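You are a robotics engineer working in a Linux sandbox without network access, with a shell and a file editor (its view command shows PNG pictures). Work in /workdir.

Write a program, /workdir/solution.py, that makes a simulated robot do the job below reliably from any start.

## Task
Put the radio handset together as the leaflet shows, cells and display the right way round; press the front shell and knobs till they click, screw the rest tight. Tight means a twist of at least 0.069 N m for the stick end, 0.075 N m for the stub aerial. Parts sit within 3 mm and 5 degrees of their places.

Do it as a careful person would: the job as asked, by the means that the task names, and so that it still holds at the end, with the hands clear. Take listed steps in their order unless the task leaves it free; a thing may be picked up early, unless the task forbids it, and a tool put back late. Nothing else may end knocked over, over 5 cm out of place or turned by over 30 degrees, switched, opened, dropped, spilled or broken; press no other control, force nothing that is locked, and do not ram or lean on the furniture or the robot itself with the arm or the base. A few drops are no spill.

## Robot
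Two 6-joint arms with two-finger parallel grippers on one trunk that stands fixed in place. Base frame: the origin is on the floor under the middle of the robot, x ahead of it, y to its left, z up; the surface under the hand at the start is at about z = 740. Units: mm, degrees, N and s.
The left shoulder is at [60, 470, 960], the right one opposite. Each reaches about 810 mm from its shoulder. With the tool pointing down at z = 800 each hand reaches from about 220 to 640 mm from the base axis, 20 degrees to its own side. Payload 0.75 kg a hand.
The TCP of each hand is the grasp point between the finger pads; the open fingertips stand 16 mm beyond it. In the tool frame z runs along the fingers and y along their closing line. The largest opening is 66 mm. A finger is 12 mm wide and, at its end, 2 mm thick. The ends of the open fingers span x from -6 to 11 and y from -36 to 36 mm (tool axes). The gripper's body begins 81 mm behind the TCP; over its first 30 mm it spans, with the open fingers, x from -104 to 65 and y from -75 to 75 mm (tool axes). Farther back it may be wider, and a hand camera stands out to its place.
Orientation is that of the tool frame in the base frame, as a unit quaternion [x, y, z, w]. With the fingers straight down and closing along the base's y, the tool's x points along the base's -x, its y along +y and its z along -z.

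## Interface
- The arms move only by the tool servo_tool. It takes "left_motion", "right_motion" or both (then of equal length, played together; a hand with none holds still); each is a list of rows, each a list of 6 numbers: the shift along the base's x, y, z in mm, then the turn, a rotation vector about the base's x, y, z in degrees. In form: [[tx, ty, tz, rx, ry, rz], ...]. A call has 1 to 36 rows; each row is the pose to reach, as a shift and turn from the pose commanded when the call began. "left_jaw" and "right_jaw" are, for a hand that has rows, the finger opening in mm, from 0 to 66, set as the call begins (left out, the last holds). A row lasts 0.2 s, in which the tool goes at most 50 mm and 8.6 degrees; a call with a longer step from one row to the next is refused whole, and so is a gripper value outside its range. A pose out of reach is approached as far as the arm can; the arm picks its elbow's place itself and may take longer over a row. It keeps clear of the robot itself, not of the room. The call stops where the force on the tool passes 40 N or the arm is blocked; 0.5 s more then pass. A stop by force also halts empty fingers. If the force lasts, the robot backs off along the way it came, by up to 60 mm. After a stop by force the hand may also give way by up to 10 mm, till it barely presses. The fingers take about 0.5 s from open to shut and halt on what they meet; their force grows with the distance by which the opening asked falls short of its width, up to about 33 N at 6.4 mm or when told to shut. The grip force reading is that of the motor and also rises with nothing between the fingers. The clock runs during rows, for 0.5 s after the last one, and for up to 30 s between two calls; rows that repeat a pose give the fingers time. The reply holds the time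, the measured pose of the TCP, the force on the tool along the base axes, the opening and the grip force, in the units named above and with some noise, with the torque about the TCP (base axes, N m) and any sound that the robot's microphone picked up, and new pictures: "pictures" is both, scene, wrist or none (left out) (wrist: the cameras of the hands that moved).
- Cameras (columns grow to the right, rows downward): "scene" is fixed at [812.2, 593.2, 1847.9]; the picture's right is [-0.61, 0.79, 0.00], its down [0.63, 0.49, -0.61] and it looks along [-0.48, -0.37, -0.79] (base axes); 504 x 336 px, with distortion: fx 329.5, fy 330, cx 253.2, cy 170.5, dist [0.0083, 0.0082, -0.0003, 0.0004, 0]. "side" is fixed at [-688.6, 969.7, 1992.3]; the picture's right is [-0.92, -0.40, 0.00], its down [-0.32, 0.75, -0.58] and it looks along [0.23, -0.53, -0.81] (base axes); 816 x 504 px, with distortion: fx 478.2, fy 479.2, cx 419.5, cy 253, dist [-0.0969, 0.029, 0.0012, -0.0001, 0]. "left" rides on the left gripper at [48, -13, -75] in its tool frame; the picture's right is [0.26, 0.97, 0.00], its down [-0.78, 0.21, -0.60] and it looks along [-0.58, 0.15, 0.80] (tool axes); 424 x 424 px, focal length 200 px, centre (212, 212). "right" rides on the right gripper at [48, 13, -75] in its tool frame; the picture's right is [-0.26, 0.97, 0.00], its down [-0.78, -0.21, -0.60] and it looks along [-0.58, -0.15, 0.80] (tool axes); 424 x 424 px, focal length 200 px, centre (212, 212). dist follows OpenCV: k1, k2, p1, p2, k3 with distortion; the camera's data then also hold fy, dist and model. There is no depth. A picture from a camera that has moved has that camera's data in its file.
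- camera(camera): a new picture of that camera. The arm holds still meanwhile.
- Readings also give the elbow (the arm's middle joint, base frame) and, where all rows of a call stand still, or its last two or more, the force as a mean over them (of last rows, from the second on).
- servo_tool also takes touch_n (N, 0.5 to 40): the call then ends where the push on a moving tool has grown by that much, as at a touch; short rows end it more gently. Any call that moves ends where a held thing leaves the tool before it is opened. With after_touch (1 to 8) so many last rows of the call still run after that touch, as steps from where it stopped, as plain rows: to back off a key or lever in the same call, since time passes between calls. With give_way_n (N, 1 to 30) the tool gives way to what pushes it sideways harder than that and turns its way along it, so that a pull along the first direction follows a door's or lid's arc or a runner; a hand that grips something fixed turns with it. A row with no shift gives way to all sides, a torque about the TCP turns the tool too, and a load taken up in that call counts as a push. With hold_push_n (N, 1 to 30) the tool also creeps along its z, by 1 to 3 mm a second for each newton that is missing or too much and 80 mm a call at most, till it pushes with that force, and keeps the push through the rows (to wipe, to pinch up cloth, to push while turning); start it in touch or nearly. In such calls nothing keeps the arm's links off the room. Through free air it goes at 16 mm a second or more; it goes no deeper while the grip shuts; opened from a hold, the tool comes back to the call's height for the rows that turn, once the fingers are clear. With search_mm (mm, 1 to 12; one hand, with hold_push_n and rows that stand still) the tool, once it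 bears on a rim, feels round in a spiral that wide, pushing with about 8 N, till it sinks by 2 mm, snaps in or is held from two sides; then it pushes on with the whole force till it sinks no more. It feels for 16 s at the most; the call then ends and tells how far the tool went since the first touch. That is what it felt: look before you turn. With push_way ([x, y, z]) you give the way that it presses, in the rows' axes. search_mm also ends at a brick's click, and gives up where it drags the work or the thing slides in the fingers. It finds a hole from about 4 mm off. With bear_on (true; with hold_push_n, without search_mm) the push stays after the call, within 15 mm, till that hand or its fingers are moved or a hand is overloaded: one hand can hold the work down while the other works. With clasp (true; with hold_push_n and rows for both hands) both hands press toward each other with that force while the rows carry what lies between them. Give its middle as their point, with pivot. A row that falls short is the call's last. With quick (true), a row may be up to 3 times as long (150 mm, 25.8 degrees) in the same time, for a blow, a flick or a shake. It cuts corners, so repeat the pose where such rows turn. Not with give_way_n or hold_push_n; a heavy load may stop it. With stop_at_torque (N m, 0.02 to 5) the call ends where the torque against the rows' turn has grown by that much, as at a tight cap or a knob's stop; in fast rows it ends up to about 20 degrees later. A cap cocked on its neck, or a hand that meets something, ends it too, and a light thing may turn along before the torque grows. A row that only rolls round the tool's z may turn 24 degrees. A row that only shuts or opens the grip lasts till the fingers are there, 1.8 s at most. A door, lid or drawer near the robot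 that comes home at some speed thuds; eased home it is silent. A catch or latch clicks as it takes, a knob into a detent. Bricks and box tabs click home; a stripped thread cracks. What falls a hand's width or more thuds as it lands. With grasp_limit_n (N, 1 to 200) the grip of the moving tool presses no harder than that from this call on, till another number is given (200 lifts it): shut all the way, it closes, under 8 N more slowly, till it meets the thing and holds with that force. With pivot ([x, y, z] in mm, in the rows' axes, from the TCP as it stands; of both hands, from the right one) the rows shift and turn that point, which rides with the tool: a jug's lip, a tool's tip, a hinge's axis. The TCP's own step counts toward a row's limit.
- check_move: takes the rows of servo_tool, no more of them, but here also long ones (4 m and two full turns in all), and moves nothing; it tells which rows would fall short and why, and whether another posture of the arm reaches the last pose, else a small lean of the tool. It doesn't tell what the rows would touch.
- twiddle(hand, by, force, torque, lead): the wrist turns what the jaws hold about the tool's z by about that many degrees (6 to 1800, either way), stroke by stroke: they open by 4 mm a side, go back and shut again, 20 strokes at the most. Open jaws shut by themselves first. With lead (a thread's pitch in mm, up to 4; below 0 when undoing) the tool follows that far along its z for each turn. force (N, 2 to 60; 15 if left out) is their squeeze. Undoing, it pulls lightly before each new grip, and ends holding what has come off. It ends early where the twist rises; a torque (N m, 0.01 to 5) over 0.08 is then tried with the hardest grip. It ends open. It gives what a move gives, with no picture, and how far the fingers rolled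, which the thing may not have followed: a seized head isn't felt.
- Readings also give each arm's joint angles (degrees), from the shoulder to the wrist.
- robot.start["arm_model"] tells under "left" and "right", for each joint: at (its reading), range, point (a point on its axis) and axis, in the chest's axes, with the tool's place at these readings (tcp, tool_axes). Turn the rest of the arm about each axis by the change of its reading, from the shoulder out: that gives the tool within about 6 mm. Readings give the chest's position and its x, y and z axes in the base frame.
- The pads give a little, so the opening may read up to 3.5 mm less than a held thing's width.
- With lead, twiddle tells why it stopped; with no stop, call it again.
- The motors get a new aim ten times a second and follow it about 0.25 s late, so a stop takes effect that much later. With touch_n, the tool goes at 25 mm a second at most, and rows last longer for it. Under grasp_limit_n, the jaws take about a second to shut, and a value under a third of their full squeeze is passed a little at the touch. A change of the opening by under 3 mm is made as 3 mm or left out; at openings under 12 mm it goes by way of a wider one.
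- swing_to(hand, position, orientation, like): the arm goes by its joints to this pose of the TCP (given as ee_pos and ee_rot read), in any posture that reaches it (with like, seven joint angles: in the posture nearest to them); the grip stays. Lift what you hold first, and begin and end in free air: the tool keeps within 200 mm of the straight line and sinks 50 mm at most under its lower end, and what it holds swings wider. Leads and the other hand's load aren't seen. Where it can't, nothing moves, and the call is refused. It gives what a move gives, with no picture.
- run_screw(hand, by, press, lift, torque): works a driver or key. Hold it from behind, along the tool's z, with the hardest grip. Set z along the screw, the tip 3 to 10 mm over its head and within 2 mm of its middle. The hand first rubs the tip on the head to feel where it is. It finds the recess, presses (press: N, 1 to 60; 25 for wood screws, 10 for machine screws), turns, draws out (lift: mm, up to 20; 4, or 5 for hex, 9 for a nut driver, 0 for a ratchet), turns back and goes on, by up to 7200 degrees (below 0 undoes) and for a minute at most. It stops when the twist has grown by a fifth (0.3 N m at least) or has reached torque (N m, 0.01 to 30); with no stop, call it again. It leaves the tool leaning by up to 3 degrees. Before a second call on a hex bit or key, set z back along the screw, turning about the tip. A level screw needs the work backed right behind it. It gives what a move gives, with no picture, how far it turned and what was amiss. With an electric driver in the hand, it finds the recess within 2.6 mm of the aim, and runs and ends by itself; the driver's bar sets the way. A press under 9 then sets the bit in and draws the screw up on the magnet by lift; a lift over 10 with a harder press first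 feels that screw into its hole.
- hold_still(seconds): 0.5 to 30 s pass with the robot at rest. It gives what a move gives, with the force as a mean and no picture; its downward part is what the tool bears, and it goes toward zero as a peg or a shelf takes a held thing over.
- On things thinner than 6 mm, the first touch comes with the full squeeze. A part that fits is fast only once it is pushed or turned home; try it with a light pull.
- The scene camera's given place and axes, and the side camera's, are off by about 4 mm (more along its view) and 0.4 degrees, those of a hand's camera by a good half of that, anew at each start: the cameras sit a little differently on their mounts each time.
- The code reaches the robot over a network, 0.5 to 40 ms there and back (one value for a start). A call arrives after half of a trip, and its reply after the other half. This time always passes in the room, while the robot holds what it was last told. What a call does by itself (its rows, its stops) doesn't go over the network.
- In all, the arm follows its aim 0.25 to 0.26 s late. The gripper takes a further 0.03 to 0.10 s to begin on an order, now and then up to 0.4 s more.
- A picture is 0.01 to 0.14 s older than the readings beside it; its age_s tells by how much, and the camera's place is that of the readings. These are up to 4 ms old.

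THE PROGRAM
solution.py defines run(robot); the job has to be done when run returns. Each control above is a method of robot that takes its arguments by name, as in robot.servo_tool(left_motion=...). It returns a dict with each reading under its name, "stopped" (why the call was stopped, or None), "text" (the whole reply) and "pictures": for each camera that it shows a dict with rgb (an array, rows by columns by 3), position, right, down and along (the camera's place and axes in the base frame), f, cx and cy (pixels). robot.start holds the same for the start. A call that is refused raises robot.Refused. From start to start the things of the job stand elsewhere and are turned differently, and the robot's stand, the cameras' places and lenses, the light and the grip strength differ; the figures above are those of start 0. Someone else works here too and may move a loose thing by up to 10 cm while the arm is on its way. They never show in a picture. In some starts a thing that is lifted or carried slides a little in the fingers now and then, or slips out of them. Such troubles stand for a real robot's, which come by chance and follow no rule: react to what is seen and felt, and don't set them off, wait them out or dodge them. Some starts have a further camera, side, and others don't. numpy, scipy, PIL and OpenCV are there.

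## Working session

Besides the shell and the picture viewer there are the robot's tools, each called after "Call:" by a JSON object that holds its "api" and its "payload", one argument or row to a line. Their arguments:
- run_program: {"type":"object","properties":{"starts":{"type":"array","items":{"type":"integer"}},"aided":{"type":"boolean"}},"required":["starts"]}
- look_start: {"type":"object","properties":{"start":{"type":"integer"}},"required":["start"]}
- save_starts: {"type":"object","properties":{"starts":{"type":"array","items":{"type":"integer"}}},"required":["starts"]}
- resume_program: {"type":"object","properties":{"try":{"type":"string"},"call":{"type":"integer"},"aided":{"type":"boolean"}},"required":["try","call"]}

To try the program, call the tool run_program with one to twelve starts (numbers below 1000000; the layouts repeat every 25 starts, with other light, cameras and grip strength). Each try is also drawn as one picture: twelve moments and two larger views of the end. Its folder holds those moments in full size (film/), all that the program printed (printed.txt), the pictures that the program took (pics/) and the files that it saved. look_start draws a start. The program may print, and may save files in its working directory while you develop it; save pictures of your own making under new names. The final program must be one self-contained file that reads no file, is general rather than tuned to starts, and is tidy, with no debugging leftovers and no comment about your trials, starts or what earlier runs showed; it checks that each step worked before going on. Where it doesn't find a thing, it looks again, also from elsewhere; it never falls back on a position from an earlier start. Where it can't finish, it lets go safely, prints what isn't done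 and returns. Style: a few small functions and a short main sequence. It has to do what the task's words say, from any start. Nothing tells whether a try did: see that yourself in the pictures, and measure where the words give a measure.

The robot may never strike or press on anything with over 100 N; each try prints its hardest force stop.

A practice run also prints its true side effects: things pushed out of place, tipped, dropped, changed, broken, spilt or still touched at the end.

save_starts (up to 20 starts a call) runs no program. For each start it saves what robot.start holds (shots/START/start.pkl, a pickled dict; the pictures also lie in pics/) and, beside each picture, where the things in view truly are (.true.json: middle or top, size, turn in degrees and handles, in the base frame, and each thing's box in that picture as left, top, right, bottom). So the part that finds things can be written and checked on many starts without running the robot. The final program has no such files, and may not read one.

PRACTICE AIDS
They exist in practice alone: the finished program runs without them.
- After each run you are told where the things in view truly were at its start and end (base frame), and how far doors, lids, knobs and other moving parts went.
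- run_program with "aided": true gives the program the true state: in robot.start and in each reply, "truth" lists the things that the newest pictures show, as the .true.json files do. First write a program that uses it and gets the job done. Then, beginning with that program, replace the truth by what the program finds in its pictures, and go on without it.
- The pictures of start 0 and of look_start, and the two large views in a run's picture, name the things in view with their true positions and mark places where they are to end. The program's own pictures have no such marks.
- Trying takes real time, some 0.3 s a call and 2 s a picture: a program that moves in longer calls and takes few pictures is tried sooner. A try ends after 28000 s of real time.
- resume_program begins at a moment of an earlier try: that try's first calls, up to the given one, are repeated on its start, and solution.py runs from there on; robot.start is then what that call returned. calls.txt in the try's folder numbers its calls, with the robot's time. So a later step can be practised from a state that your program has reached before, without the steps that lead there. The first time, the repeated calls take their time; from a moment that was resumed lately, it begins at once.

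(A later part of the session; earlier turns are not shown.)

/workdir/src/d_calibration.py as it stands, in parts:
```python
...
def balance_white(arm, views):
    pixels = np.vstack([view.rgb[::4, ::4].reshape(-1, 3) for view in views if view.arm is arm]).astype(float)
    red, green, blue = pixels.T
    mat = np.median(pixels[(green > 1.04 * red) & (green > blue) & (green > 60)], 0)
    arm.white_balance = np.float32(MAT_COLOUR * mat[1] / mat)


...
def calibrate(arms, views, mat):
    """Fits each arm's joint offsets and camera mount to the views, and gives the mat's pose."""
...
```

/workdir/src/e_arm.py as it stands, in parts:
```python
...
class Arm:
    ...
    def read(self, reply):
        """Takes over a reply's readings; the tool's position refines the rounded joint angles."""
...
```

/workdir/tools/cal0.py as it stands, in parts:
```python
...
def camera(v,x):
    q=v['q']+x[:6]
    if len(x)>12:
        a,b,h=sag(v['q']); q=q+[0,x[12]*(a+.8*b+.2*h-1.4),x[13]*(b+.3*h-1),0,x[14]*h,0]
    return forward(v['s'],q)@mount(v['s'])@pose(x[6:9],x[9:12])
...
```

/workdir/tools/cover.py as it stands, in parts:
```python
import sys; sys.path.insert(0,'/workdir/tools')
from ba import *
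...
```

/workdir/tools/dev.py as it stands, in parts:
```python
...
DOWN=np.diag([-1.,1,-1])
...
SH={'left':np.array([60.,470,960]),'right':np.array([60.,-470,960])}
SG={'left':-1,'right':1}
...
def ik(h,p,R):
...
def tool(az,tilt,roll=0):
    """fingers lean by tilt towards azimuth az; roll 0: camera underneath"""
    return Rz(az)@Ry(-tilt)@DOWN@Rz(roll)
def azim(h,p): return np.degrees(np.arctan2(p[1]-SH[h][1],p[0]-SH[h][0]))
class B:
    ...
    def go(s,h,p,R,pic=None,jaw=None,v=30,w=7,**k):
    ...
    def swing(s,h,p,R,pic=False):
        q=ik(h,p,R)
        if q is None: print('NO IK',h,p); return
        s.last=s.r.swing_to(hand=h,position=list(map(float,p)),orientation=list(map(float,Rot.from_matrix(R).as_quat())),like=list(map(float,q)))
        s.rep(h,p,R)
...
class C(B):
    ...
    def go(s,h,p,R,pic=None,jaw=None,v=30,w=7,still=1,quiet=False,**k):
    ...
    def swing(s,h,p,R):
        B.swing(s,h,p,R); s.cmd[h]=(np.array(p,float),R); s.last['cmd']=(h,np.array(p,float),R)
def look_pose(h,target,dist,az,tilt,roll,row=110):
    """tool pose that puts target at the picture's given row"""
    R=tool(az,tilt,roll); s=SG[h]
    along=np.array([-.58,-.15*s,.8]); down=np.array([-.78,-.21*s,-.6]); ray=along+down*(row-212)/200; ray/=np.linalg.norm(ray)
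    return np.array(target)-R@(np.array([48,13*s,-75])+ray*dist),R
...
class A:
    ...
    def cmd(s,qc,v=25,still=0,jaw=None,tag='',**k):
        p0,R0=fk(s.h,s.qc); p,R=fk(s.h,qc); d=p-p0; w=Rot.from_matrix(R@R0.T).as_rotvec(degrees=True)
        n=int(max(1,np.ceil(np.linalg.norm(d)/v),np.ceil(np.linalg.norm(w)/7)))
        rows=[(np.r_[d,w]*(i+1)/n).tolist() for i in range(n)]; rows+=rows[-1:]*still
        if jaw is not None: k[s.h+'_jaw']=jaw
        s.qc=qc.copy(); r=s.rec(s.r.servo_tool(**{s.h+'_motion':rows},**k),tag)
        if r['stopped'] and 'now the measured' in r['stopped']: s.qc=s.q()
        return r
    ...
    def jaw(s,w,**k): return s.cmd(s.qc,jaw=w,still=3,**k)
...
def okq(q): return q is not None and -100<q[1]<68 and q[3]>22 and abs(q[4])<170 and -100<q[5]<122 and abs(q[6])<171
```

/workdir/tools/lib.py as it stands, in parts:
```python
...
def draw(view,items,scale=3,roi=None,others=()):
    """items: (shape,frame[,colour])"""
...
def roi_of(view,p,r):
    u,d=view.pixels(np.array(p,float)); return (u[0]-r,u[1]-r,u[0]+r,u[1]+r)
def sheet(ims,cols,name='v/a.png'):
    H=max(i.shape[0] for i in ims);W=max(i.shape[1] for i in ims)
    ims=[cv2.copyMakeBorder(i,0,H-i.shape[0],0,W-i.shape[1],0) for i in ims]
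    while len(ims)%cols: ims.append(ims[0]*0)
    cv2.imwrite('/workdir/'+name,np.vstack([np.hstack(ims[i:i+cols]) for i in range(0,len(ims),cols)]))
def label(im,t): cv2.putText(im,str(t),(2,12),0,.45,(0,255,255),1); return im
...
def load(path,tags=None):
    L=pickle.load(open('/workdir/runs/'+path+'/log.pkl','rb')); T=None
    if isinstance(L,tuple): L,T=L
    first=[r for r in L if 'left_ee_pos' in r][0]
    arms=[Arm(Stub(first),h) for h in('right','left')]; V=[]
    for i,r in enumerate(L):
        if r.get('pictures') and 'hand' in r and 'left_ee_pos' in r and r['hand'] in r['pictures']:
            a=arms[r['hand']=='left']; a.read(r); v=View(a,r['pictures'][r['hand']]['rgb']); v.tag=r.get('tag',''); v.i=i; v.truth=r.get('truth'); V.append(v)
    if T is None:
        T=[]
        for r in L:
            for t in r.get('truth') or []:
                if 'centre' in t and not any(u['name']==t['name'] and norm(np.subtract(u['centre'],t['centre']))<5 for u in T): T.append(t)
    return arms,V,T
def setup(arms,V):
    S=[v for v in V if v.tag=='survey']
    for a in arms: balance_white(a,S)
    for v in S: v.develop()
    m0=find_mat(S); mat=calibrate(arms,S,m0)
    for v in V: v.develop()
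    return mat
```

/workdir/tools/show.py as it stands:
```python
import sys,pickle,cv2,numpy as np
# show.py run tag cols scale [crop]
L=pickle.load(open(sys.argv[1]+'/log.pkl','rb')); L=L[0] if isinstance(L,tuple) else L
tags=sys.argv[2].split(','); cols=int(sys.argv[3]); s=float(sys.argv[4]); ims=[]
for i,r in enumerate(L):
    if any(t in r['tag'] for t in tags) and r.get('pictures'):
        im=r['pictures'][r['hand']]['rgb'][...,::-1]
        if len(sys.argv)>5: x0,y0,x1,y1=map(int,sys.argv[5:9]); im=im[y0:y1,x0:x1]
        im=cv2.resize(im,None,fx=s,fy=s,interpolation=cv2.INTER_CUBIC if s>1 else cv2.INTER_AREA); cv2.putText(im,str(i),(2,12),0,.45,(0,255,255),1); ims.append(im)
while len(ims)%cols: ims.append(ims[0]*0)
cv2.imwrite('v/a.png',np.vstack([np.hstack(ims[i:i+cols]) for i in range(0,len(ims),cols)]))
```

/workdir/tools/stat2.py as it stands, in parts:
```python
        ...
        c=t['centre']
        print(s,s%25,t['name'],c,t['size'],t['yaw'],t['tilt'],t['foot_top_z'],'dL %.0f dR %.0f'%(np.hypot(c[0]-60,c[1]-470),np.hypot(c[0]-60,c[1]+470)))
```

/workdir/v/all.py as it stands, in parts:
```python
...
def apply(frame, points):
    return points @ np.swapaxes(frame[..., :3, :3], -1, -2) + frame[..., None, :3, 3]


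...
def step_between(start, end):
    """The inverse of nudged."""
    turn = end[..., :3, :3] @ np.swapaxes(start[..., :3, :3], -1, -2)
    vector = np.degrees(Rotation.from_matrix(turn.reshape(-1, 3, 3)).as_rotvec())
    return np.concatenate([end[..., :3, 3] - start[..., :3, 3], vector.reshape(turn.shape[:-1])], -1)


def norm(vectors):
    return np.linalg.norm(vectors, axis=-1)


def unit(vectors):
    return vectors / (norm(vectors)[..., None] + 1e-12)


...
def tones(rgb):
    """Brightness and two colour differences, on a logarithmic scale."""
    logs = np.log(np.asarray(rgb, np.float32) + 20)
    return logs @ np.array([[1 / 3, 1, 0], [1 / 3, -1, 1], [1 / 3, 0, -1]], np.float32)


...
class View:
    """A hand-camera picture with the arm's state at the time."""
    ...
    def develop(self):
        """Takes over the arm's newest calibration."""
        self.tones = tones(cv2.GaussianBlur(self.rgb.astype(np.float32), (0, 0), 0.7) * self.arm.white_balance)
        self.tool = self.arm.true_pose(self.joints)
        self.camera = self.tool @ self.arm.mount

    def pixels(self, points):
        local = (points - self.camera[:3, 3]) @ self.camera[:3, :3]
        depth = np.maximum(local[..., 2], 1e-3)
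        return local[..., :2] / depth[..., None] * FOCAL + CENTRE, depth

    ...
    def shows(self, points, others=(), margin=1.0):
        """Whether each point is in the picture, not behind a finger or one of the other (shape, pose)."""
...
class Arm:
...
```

```bash
cd /workdir && cat > solution.py <<'E'
import sys; sys.path.insert(0,'/workdir/tools')
from dev import *
import lib
SURVEY=[(400,-400,930,0,0,0),(350,-340,960,90,10,100),(480,-370,940,-60,30,140),(550,-260,940,-90,30,160),(600,-360,920,-60,30,150),(510,-70,940,60,30,160),(500,-80,940,-60,30,150),(470,-90,920,0,10,20),(580,-130,940,0,30,-150),(380,-400,920,-60,20,-150)]
def run(robot):
    log=[dict(robot.start,tag='start')]; arms={h:A(robot,h,[0]*6,log) for h in SH}; VA=[lib.Arm(robot,h) for h in('right','left')]; V=[]
    def park(h): arms[h].swing([300,-SG[h]*470,1000],DOWN)
    park('left')
    for h,va in zip(('right','left'),VA):
        a=arms[h]; s=SG[h]
        for x,y,z,daz,tilt,roll in SURVEY:
            p=np.array([x,y*s,z]); a.swing(p,tool(azim(h,p)+daz*s,tilt,roll*s)); r=a.cmd(a.qc,pictures='wrist',tag='survey')
            va.read(r); V.append(lib.View(va,r['pictures'][h]['rgb'])); V[-1].tag='survey'
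        park(h)
    mat=lib.setup(VA,V)[:3,3]
    for h,va in zip(('right','left'),VA): arms[h].off=np.insert(va.errors[:6],2,0)
    things=[]
    for r in log:
        for t in r.get('truth') or []:
            if 'centre' in t and 'shirt' not in t['name'] and not any(np.linalg.norm(np.subtract(u['centre'],t['centre']))<5 for u in things): things.append(t)
    rng=np.random.default_rng(0)
    def look(h,c,tag,dist,tilt,roll,row,az=40):
        a=arms[h]
        for k in range(3000):
            p,R=look_pose(h,c,rng.uniform(*dist)+k*.02,azim(h,c)+rng.uniform(-az,az),rng.uniform(*tilt),roll+rng.uniform(-15,15),rng.uniform(*row))
            body=[p+R@[x,y,-81] for x in(-30,65) for y in(-75,0,75)]+[p+R@[x,y,z] for x in(-104,-60) for y in(-25,25) for z in(-95,-130)]+[p+R@[0,y,z] for y in(-40,40) for z in(16,-20,-50)]
            if okq(ik(h,p,R)) and all(b[2]>max([775]+[u['foot_top_z'][1]+20 for u in things if np.hypot(*(b-u['centre'])[:2])<25+max(u['size'][:2])/2]) for b in body) and max(b[0] for b in body)<mat[0]+170 and okq(ik(h,p+[0,0,80],R)):
                a.swing(p+[0,0,80],R); a.go(p,R,still=2,pictures='wrist',tag=tag); a.go(p+[0,0,80],R); return
        print('no look',tag)
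    h='right'
    for dx,dy in [(-45,-50),(-45,50),(0,0),(10,-60),(50,-50),(50,50),(70,0)]:
        for roll in (-160,-80,0,80): look(h,mat+[dx,dy,10],'back',(95,120),(0,35),roll,(90,190))
    for t in things:
        if 'shell' in t['name']: continue
        if t['centre'][1]<0: look(h,np.array(t['centre']),'side '+t['name'],(100,130),(15,40),0,(230,300))
    for w in (66,50,40,30,22,14,8,0):
        arms[h].swing([350,-560,900],DOWN) if w==66 else 0
        arms[h].jaw(w,pictures='wrist',tag='finger')
    arms[h].jaw(66); park(h); h='left'
    for t in things:
        if 'front' in t['name']:
            for roll in (-160,-80,0,80,0,0): look(h,np.array(t['centre'])+rng.uniform(-30,30,3)*[1,1,0],'front',(120,160),(0,40),roll,(120,260))
    for w in (66,50,40,30,22,14,8,0):
        arms[h].swing([400,520,880],DOWN) if w==66 else 0
        arms[h].jaw(w,pictures='wrist',tag='finger')
    arms[h].jaw(66)
    a=arms['right']; b=arms['left']; c=np.array([380,0,960.])
    b.swing([300,300,1020],DOWN); a.swing(c,tool(60,0,0)); a.jaw(30)
    p,R=look_pose('left',c+[0,0,30],150,-50,75,170,130); b.swing(p+[-30,40,0],R); b.go(p,R,n=2)
    for roll in (0,45,90,135,170,-45,-90,-135):
        a.go(c,tool(60,0,roll if roll!=-45 else 60)); a.go(c,tool(60,0,roll)); b.cmd(b.qc,pictures='wrist',tag='gripper')
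    pickle.dump(log,open('log.pkl','wb'))
E
```

```text
(no output)
```

Call:
{"api": "run_program", "payload": {
  "starts": [23],
  "aided": true
}}

```text
start 23: the program ran to its end; ended at 402 s after 235 calls; force stops 0; side effects: none; picture: runs/012_start23/film.png
truly, at the start (base frame, mm): handset cell middle [387.0, 339.0, 749.0], turned -5.0 degrees; handset cell middle [303.0, 200.0, 761.0], turned 178.0 degrees; radio module middle [455.0, -301.0, 763.0], turned -89.0 degrees; display unit middle [495.0, -175.0, 767.0], turned 90.0 degrees; toggle switch middle [341.0, -381.0, 764.0], turned 28.0 degrees; toggle switch middle [389.0, -260.0, 778.0], turned -177.0 degrees; toggle switch middle [438.0, -140.0, 778.0], turned -126.0 degrees; toggle switch middle [525.0, -400.0, 764.0], turned -80.0 degrees; potentiometer middle [400.0, -377.0, 760.0], turned 105.0 degrees; stick gimbal middle [579.0, -304.0, 779.0], turned -74.0 degrees; potentiometer middle [404.0, -142.0, 774.0], turned 94.0 degrees; stick gimbal middle [634.0, -144.0, 772.0], turned 84.0 degrees; trim knob middle [360.0, -259.0, 761.0], turned -90.0 degrees; stick end middle [400.0, 200.0, 761.0], turned 36.0 degrees; trim knob middle [360.0, -306.0, 761.0], turned -90.0 degrees; stick end middle [512.0, -274.0, 761.0], turned -53.0 degrees
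truly, at the end (base frame, mm): handset cell middle [387.0, 339.0, 749.0], turned -5.0 degrees; handset cell middle [303.0, 200.0, 761.0], turned 178.0 degrees; radio module middle [455.0, -301.0, 763.0], turned -89.0 degrees; display unit middle [495.0, -175.0, 767.0], turned 90.0 degrees; toggle switch middle [341.0, -381.0, 764.0], turned 28.0 degrees; toggle switch middle [389.0, -260.0, 778.0], turned -177.0 degrees; toggle switch middle [438.0, -140.0, 778.0], turned -126.0 degrees; toggle switch middle [525.0, -400.0, 764.0], turned -80.0 degrees; potentiometer middle [400.0, -377.0, 760.0], turned 105.0 degrees; stick gimbal middle [579.0, -304.0, 779.0], turned -74.0 degrees; potentiometer middle [404.0, -142.0, 774.0], turned 94.0 degrees; stick gimbal middle [634.0, -144.0, 772.0], turned 84.0 degrees; trim knob middle [360.0, -259.0, 761.0], turned -90.0 degrees; stick end middle [400.0, 200.0, 761.0], turned 36.0 degrees; trim knob middle [360.0, -306.0, 761.0], turned -90.0 degrees; handset front shell middle [522.0, 268.0, 773.0], turned 102.0 degrees
no look side radio module
```

```bash
cd /workdir && python tools/show.py runs/012_start23 back 4 1.0 && python - <<'E'
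import cv2
a=cv2.imread('/workdir/v/a.png'); cv2.imwrite('/workdir/v/a.png',a[:424*4])
E
```

```text
(no output)
```

View /workdir/v/a.png

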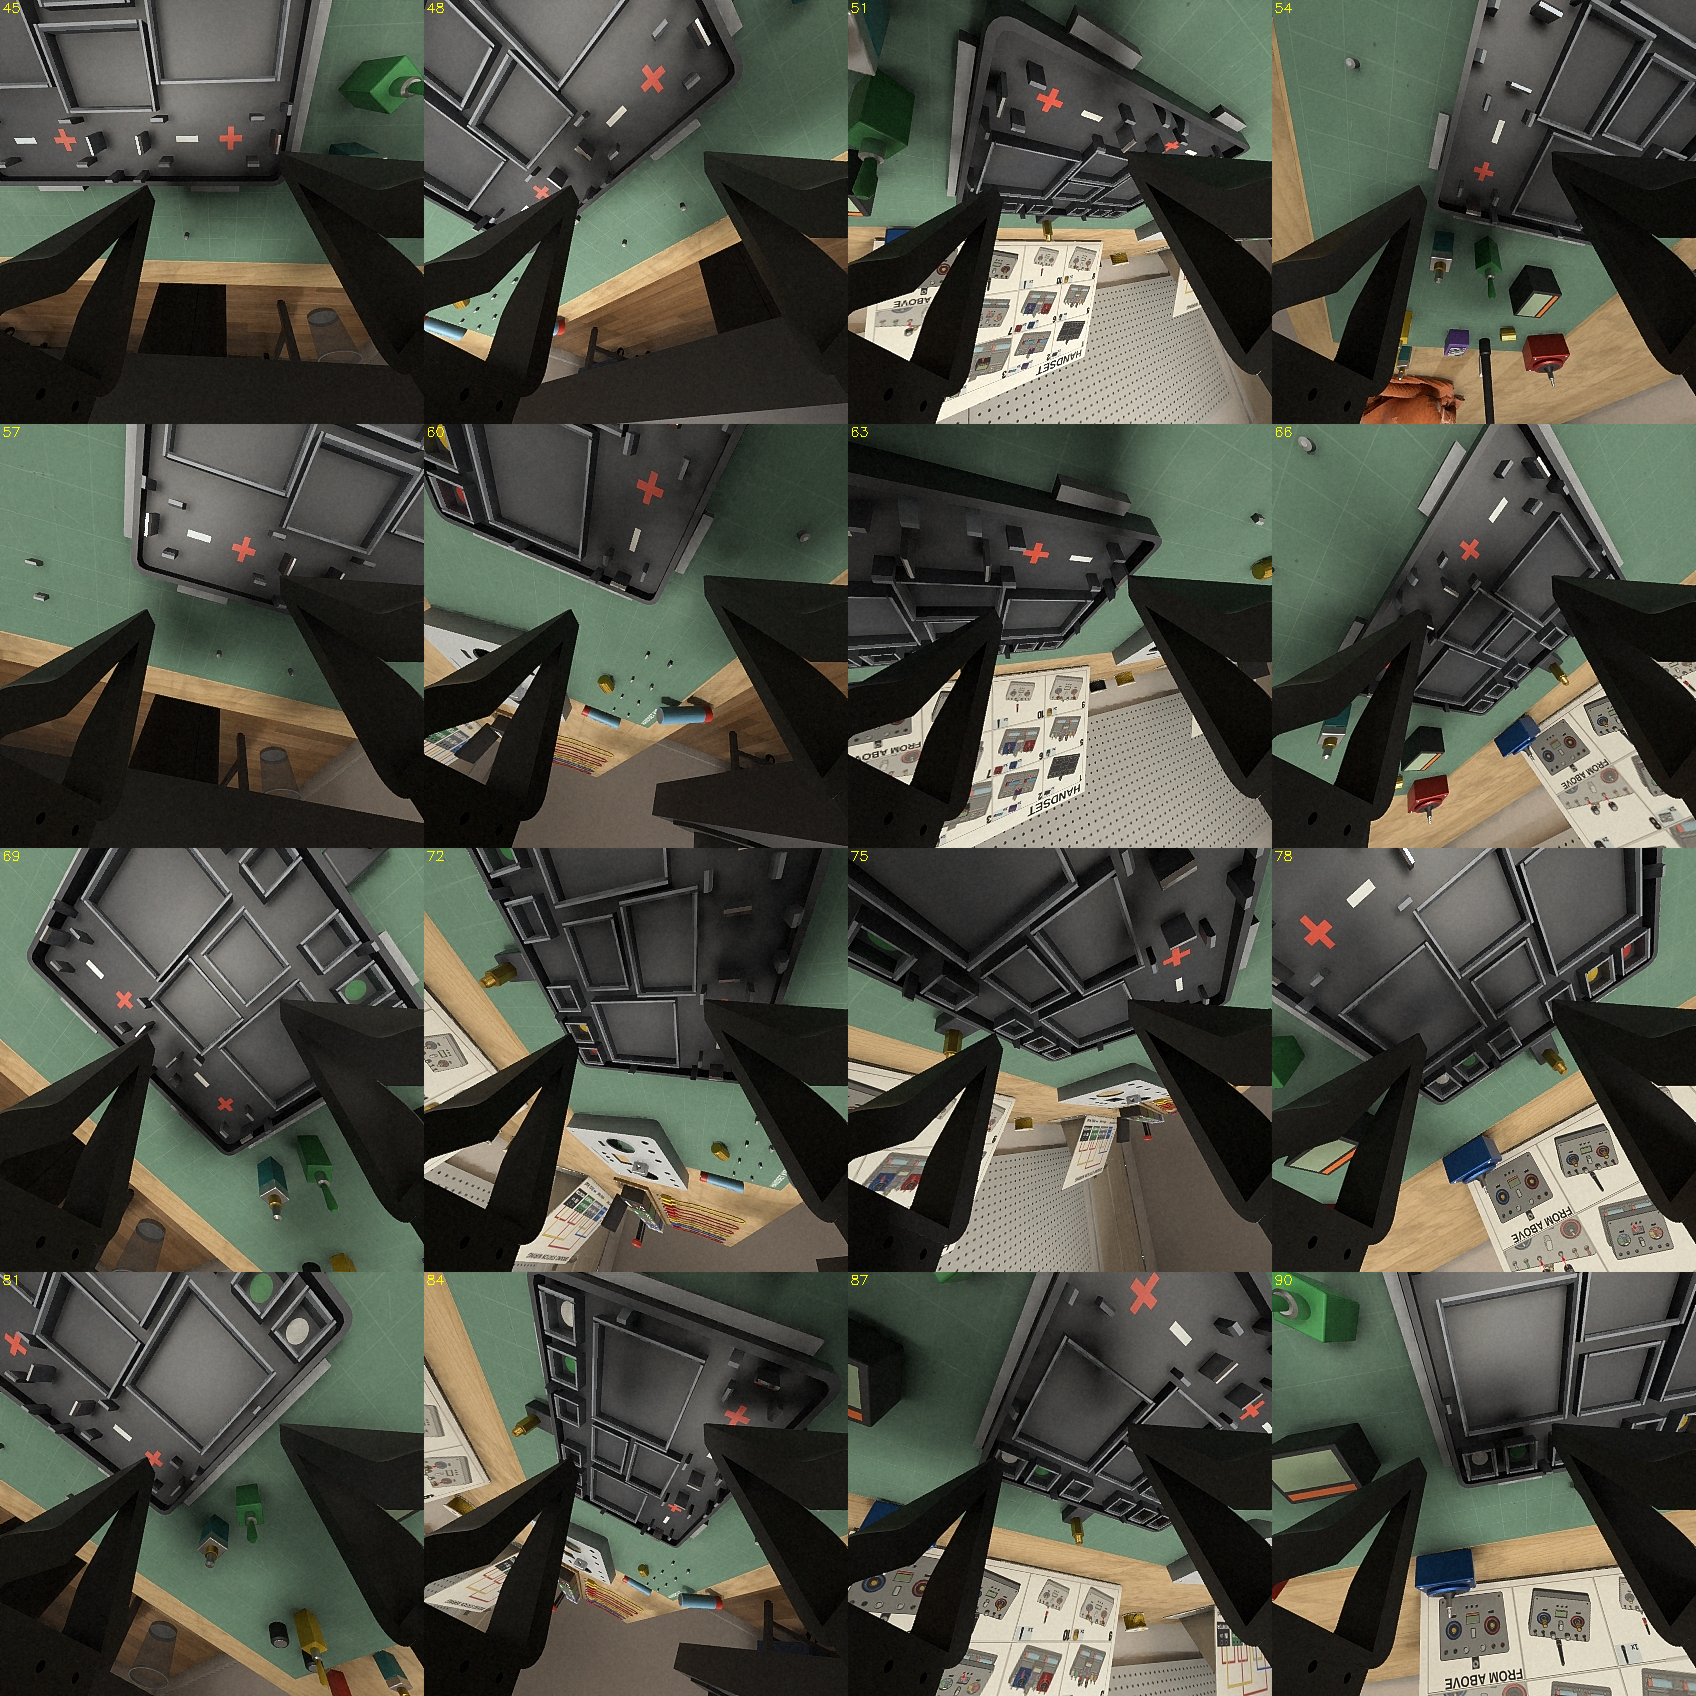

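```bash
cd /workdir && cat > tools/t2.py <<'E'
from lib import *
arms,V,T=load('012_start23'); mat=setup(arms,V); print(step_between(np.eye(4),mat),arms[0].errors,arms[1].errors)
W=[v for v in V if v.tag in('survey','back')]
mat=calibrate(arms,W,mat); print(step_between(np.eye(4),mat),arms[0].errors,arms[1].errors)
pickle.dump((mat,[a.errors for a in arms]),open('v/cal23.pkl','wb'))
B=[v for v in V if v.tag=='back']
s=7; xs=np.arange(105,-85,-1/s); ys=np.arange(105,-105,-1/s)
G=np.dstack(np.meshgrid(xs,ys,indexing='ij'))
z=11
P=apply(mat,np.dstack([G,G[...,:1]*0+z]).reshape(-1,3)).reshape(*G.shape[:2],3)
acc=0;ws=0
for v in B:
    u,d=v.pixels(P); im=cv2.remap(v.rgb,u.astype(np.float32),None,cv2.INTER_CUBIC).astype(np.float32)
    m=cv2.resize(v.shows(P[::8,::8],margin=3).astype(np.float32),P.shape[1::-1]); dirn=unit(v.camera[:3,3]-P)
    w=(m**4*dirn[...,2]**40*(100/d)**2)[...,None]; acc=acc+im*w; ws=ws+w
im=np.clip(acc/(ws+1e-20)*1.4,0,255).astype(np.uint8)[...,::-1].copy()
for x in range(-80,101,10): cv2.putText(im,str(x),(0,int((105-x)*s)+4),0,.45,(0,255,255),1); cv2.line(im,(30,int((105-x)*s)),(45,int((105-x)*s)),(0,255,255))
for y in range(-100,101,10): cv2.putText(im,str(y),(int((105-y)*s)-10,12),0,.45,(0,255,255),1); cv2.line(im,(int((105-y)*s),15),(int((105-y)*s),30),(0,255,255))
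cv2.imwrite('v/a.png',im)
E
python tools/t2.py
```

```text
[455.48 -19.09 754.     0.     0.    -0.02] [ 0.52  0.1   0.11 -0.8   0.72  0.02 -0.3  -0.29 -0.04 -0.04  0.1   0.  ] [ 1.32  0.6  -0.49 -3.47  1.27  1.93 -2.76 -1.07  0.34  0.42 -0.05  0.02]
[456.02 -20.   754.     0.     0.     0.01] [ 0.34  0.08  0.04 -0.73  0.8  -0.24 -0.13 -0.95  0.79  0.02  0.04  0.01] [ 1.39  0.66 -0.59 -3.49  1.22  2.01 -2.49 -1.05  0.07  0.5  -0.06  0.02]
```

View /workdir/v/a.png

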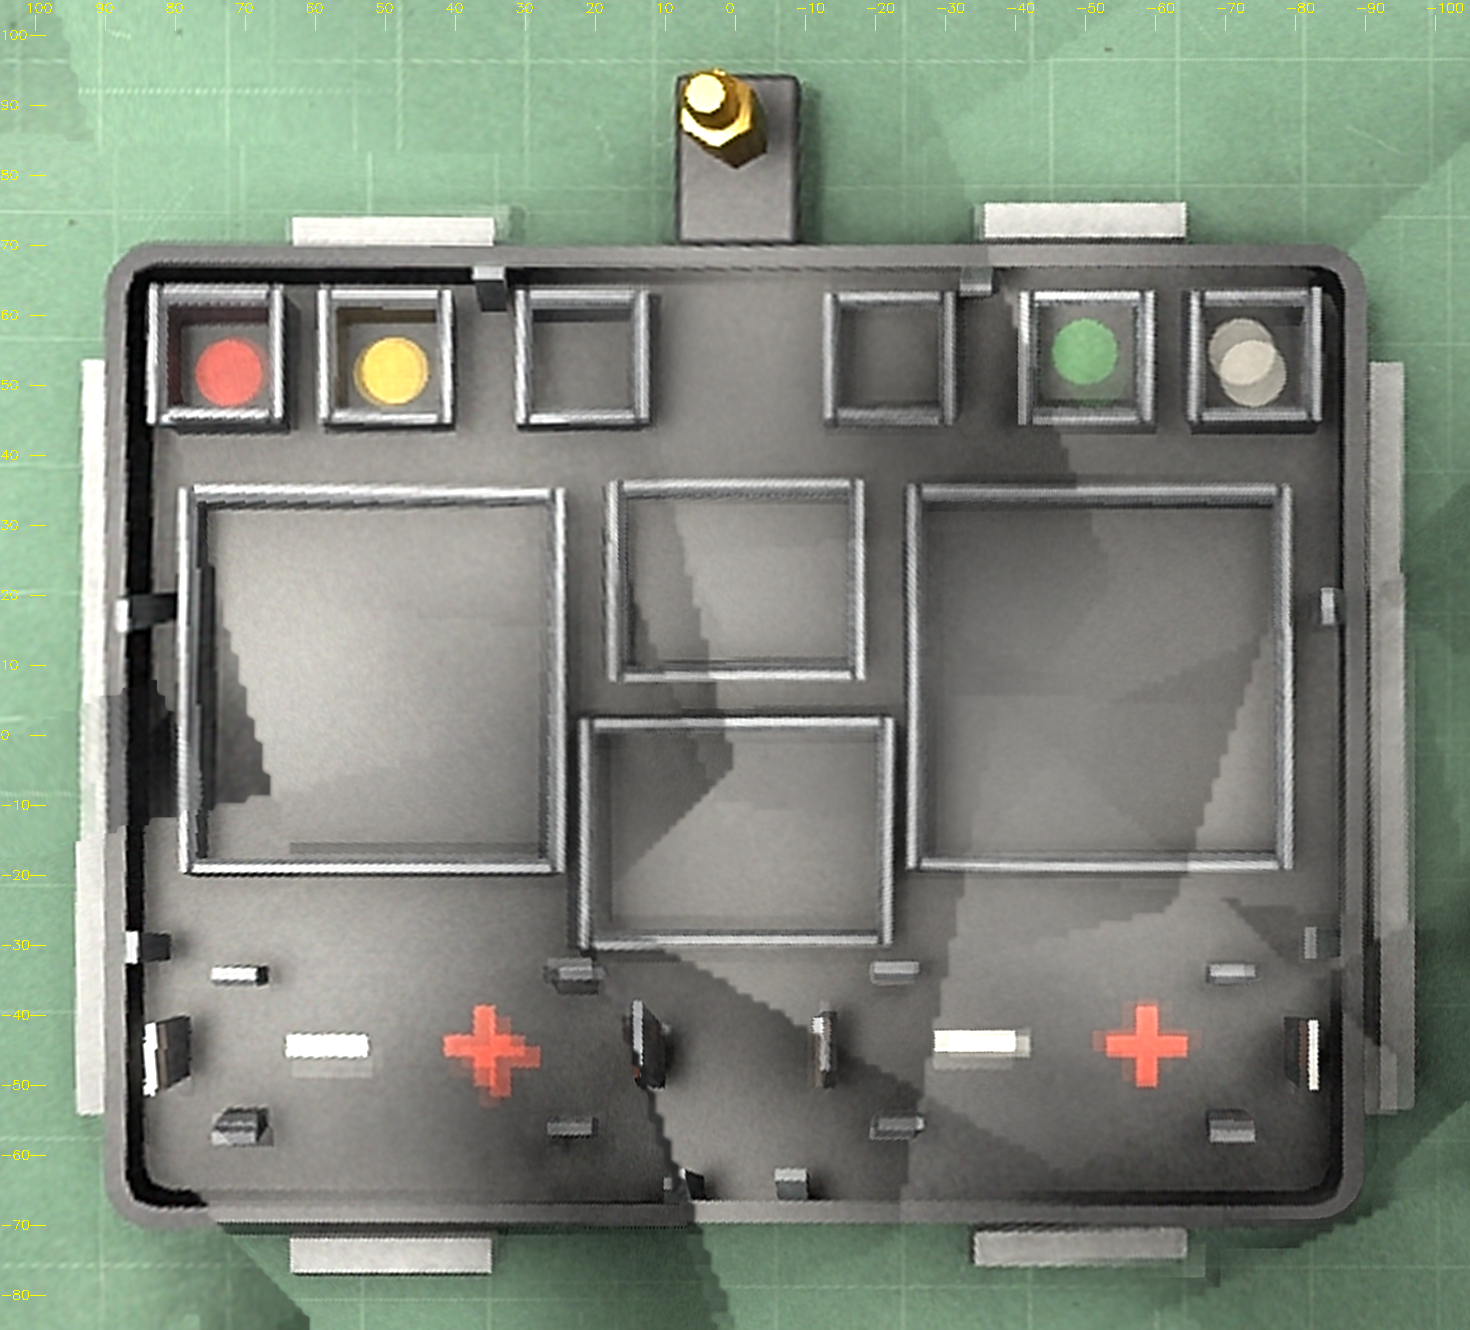

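```bash
cd /workdir && cat >> tools/lib.py <<'E'
def section(B,frame,axis,span,us,zs,s=12,shape=None,gain=1,gamma=.8):
    """edges running along axis (0:x,1:y) over span; picture of (other axis, z)"""
    U=np.arange(*us,2/s); Zs=np.arange(zs[1],zs[0],-2/s); acc=0;ws=0
    G=np.dstack(np.meshgrid(U,Zs))
    for v in B:
        t=cv2.GaussianBlur(tones(v.rgb),(0,0),.4); gx=cv2.Sobel(t,-1,1,0)/8; gy=cv2.Sobel(t,-1,0,1)/8; a=0;m=0;ls=np.linspace(*span,7)
        for l in ls:
            P=np.zeros(G.shape[:2]+(3,)); P[...,axis]=l; P[...,1-axis]=G[...,0]; P[...,2]=G[...,1]
            Pw=apply(frame,P.reshape(-1,3)).reshape(P.shape); u,d=v.pixels(Pw); n=unit(v.pixels(Pw+frame[:3,axis])[0]-u)[...,::-1]*(1,-1); u=u.astype(np.float32)
            a=a+(cv2.remap(gx,u,None,1)*n[...,:1]+cv2.remap(gy,u,None,1)*n[...,1:])/7
            m=m+cv2.resize(v.shows(Pw[::10,::10],margin=2).astype(np.float32),P.shape[1::-1])/7
        w=(m>.99)*np.minimum(1,100/d)**3; acc=acc+np.tanh(norm(a)*6)*w; ws=ws+w
    e=acc/(ws+.3); im=(np.clip(e/np.percentile(e,99.8)*gain,0,1)**1.6*255).astype(np.uint8); im=cv2.applyColorMap(cv2.resize(im,None,fx=2,fy=2),cv2.COLORMAP_INFERNO)
    for u in range(int(np.ceil(us[0]/5)*5),int(us[1]),5): x=int((u-us[0])*s); cv2.line(im,(x,0),(x,6),(255,255,0)); cv2.putText(im,str(u),(x-8,18),0,.38,(255,255,0),1)
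    for z in range(int(np.ceil(zs[0]/5)*5),int(zs[1]),5): y=int((zs[1]-z)*s); cv2.putText(im,str(z),(0,y+4),0,.38,(255,255,0),1); im[y,::6]=(255,255,0)
    return im
def cal23():
    arms,V,T=load('012_start23'); mat,E=pickle.load(open('/workdir/v/cal23.pkl','rb'))
    for a,e in zip(arms,E): a.errors=e; balance_white(a,[v for v in V if v.tag=='survey'])
    for v in V: v.develop()
    return arms,V,T,mat
E
cat > tools/t3.py <<'E'
from lib import *
arms,V,T,mat=cal23(); B=[v for v in V if v.tag=='back']
sheet([section(B,mat,1,(-55,-45),(-80,80),(-2,24),10),section(B,mat,1,(-5,5),(-78,98),(-2,38),9),section(B,mat,0,(-12,-2),(-100,60),(-2,24),10),section(B,mat,0,(50,58),(-100,60),(-2,24),10),section(B,mat,0,(-48,-42),(-100,60),(-2,24),10)],1)
E
python tools/t3.py
```

```text
(no output)
```

View /workdir/v/a.png

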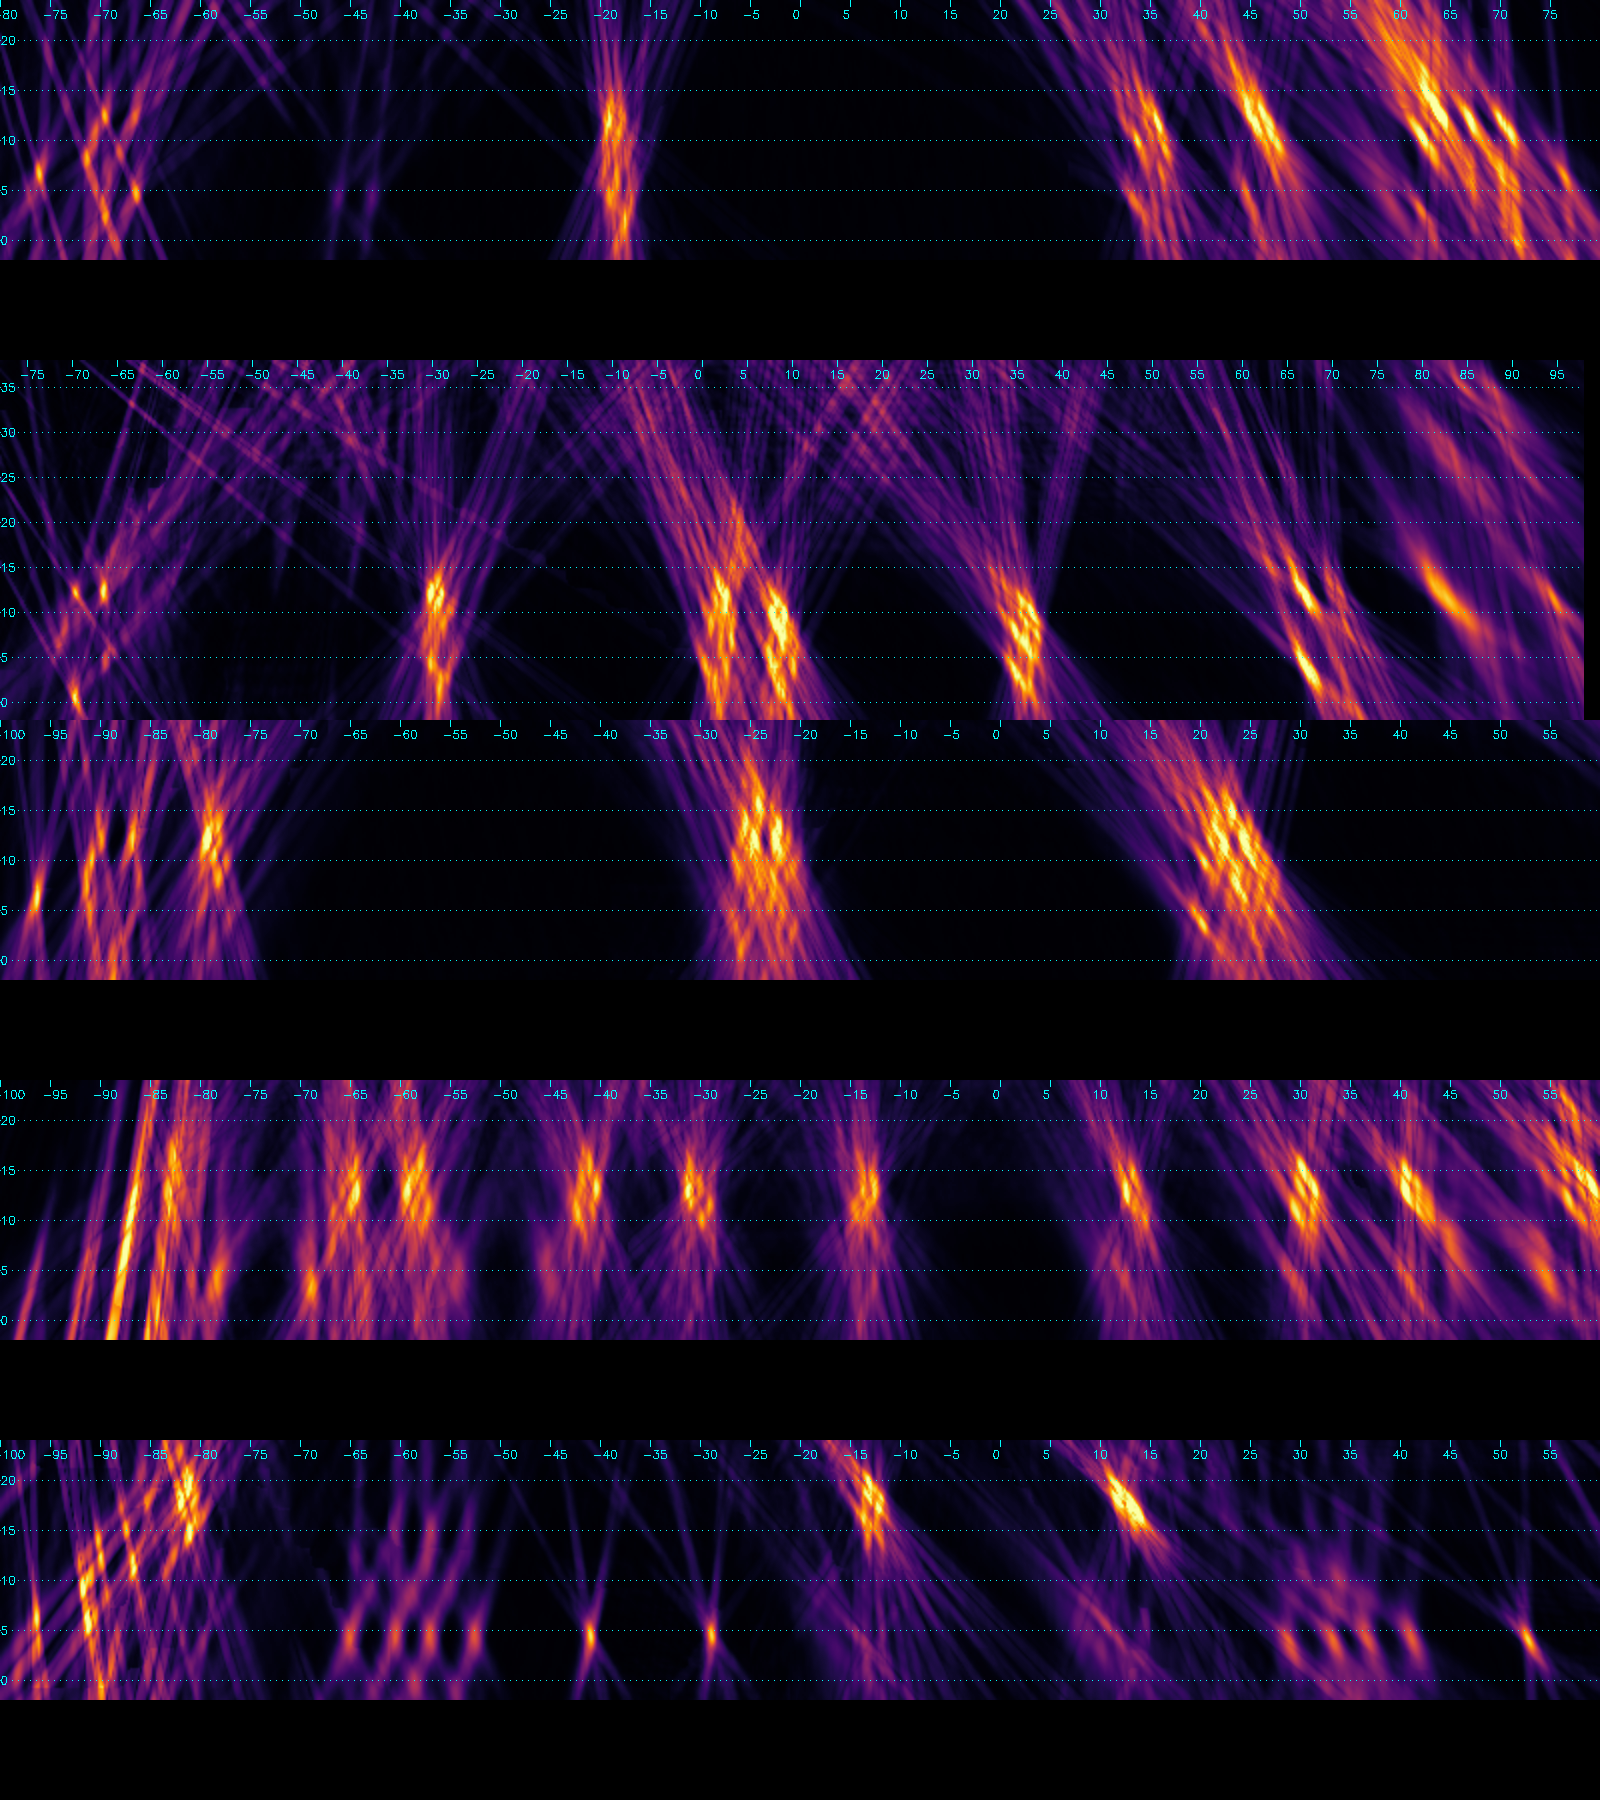

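```bash
cd /workdir && cat > tools/t3.py <<'E'
from lib import *
arms,V,T,mat=cal23(); B=[v for v in V if v.tag=='back']; ims=[]
for p in [(54,-50,12),(86,0,22),(-45,-20,12),(18,-85,15)]:
    P=apply(mat,np.array([p],float)); c=sorted([v for v in B if v.shows(P+[[0,0,0],[10,0,0],[-10,0,0],[0,10,0],[0,-10,0]]).all()],key=lambda v:v.pixels(P)[1][0])
    for v in c[:4]:
        im=draw(v,[],4,roi_of(v,P[0],50)); ims.append(label((255*(im/255.)**.6).astype(np.uint8),v.i))
sheet(ims,4)
E
python tools/t3.py
```

```text
(no output)
```

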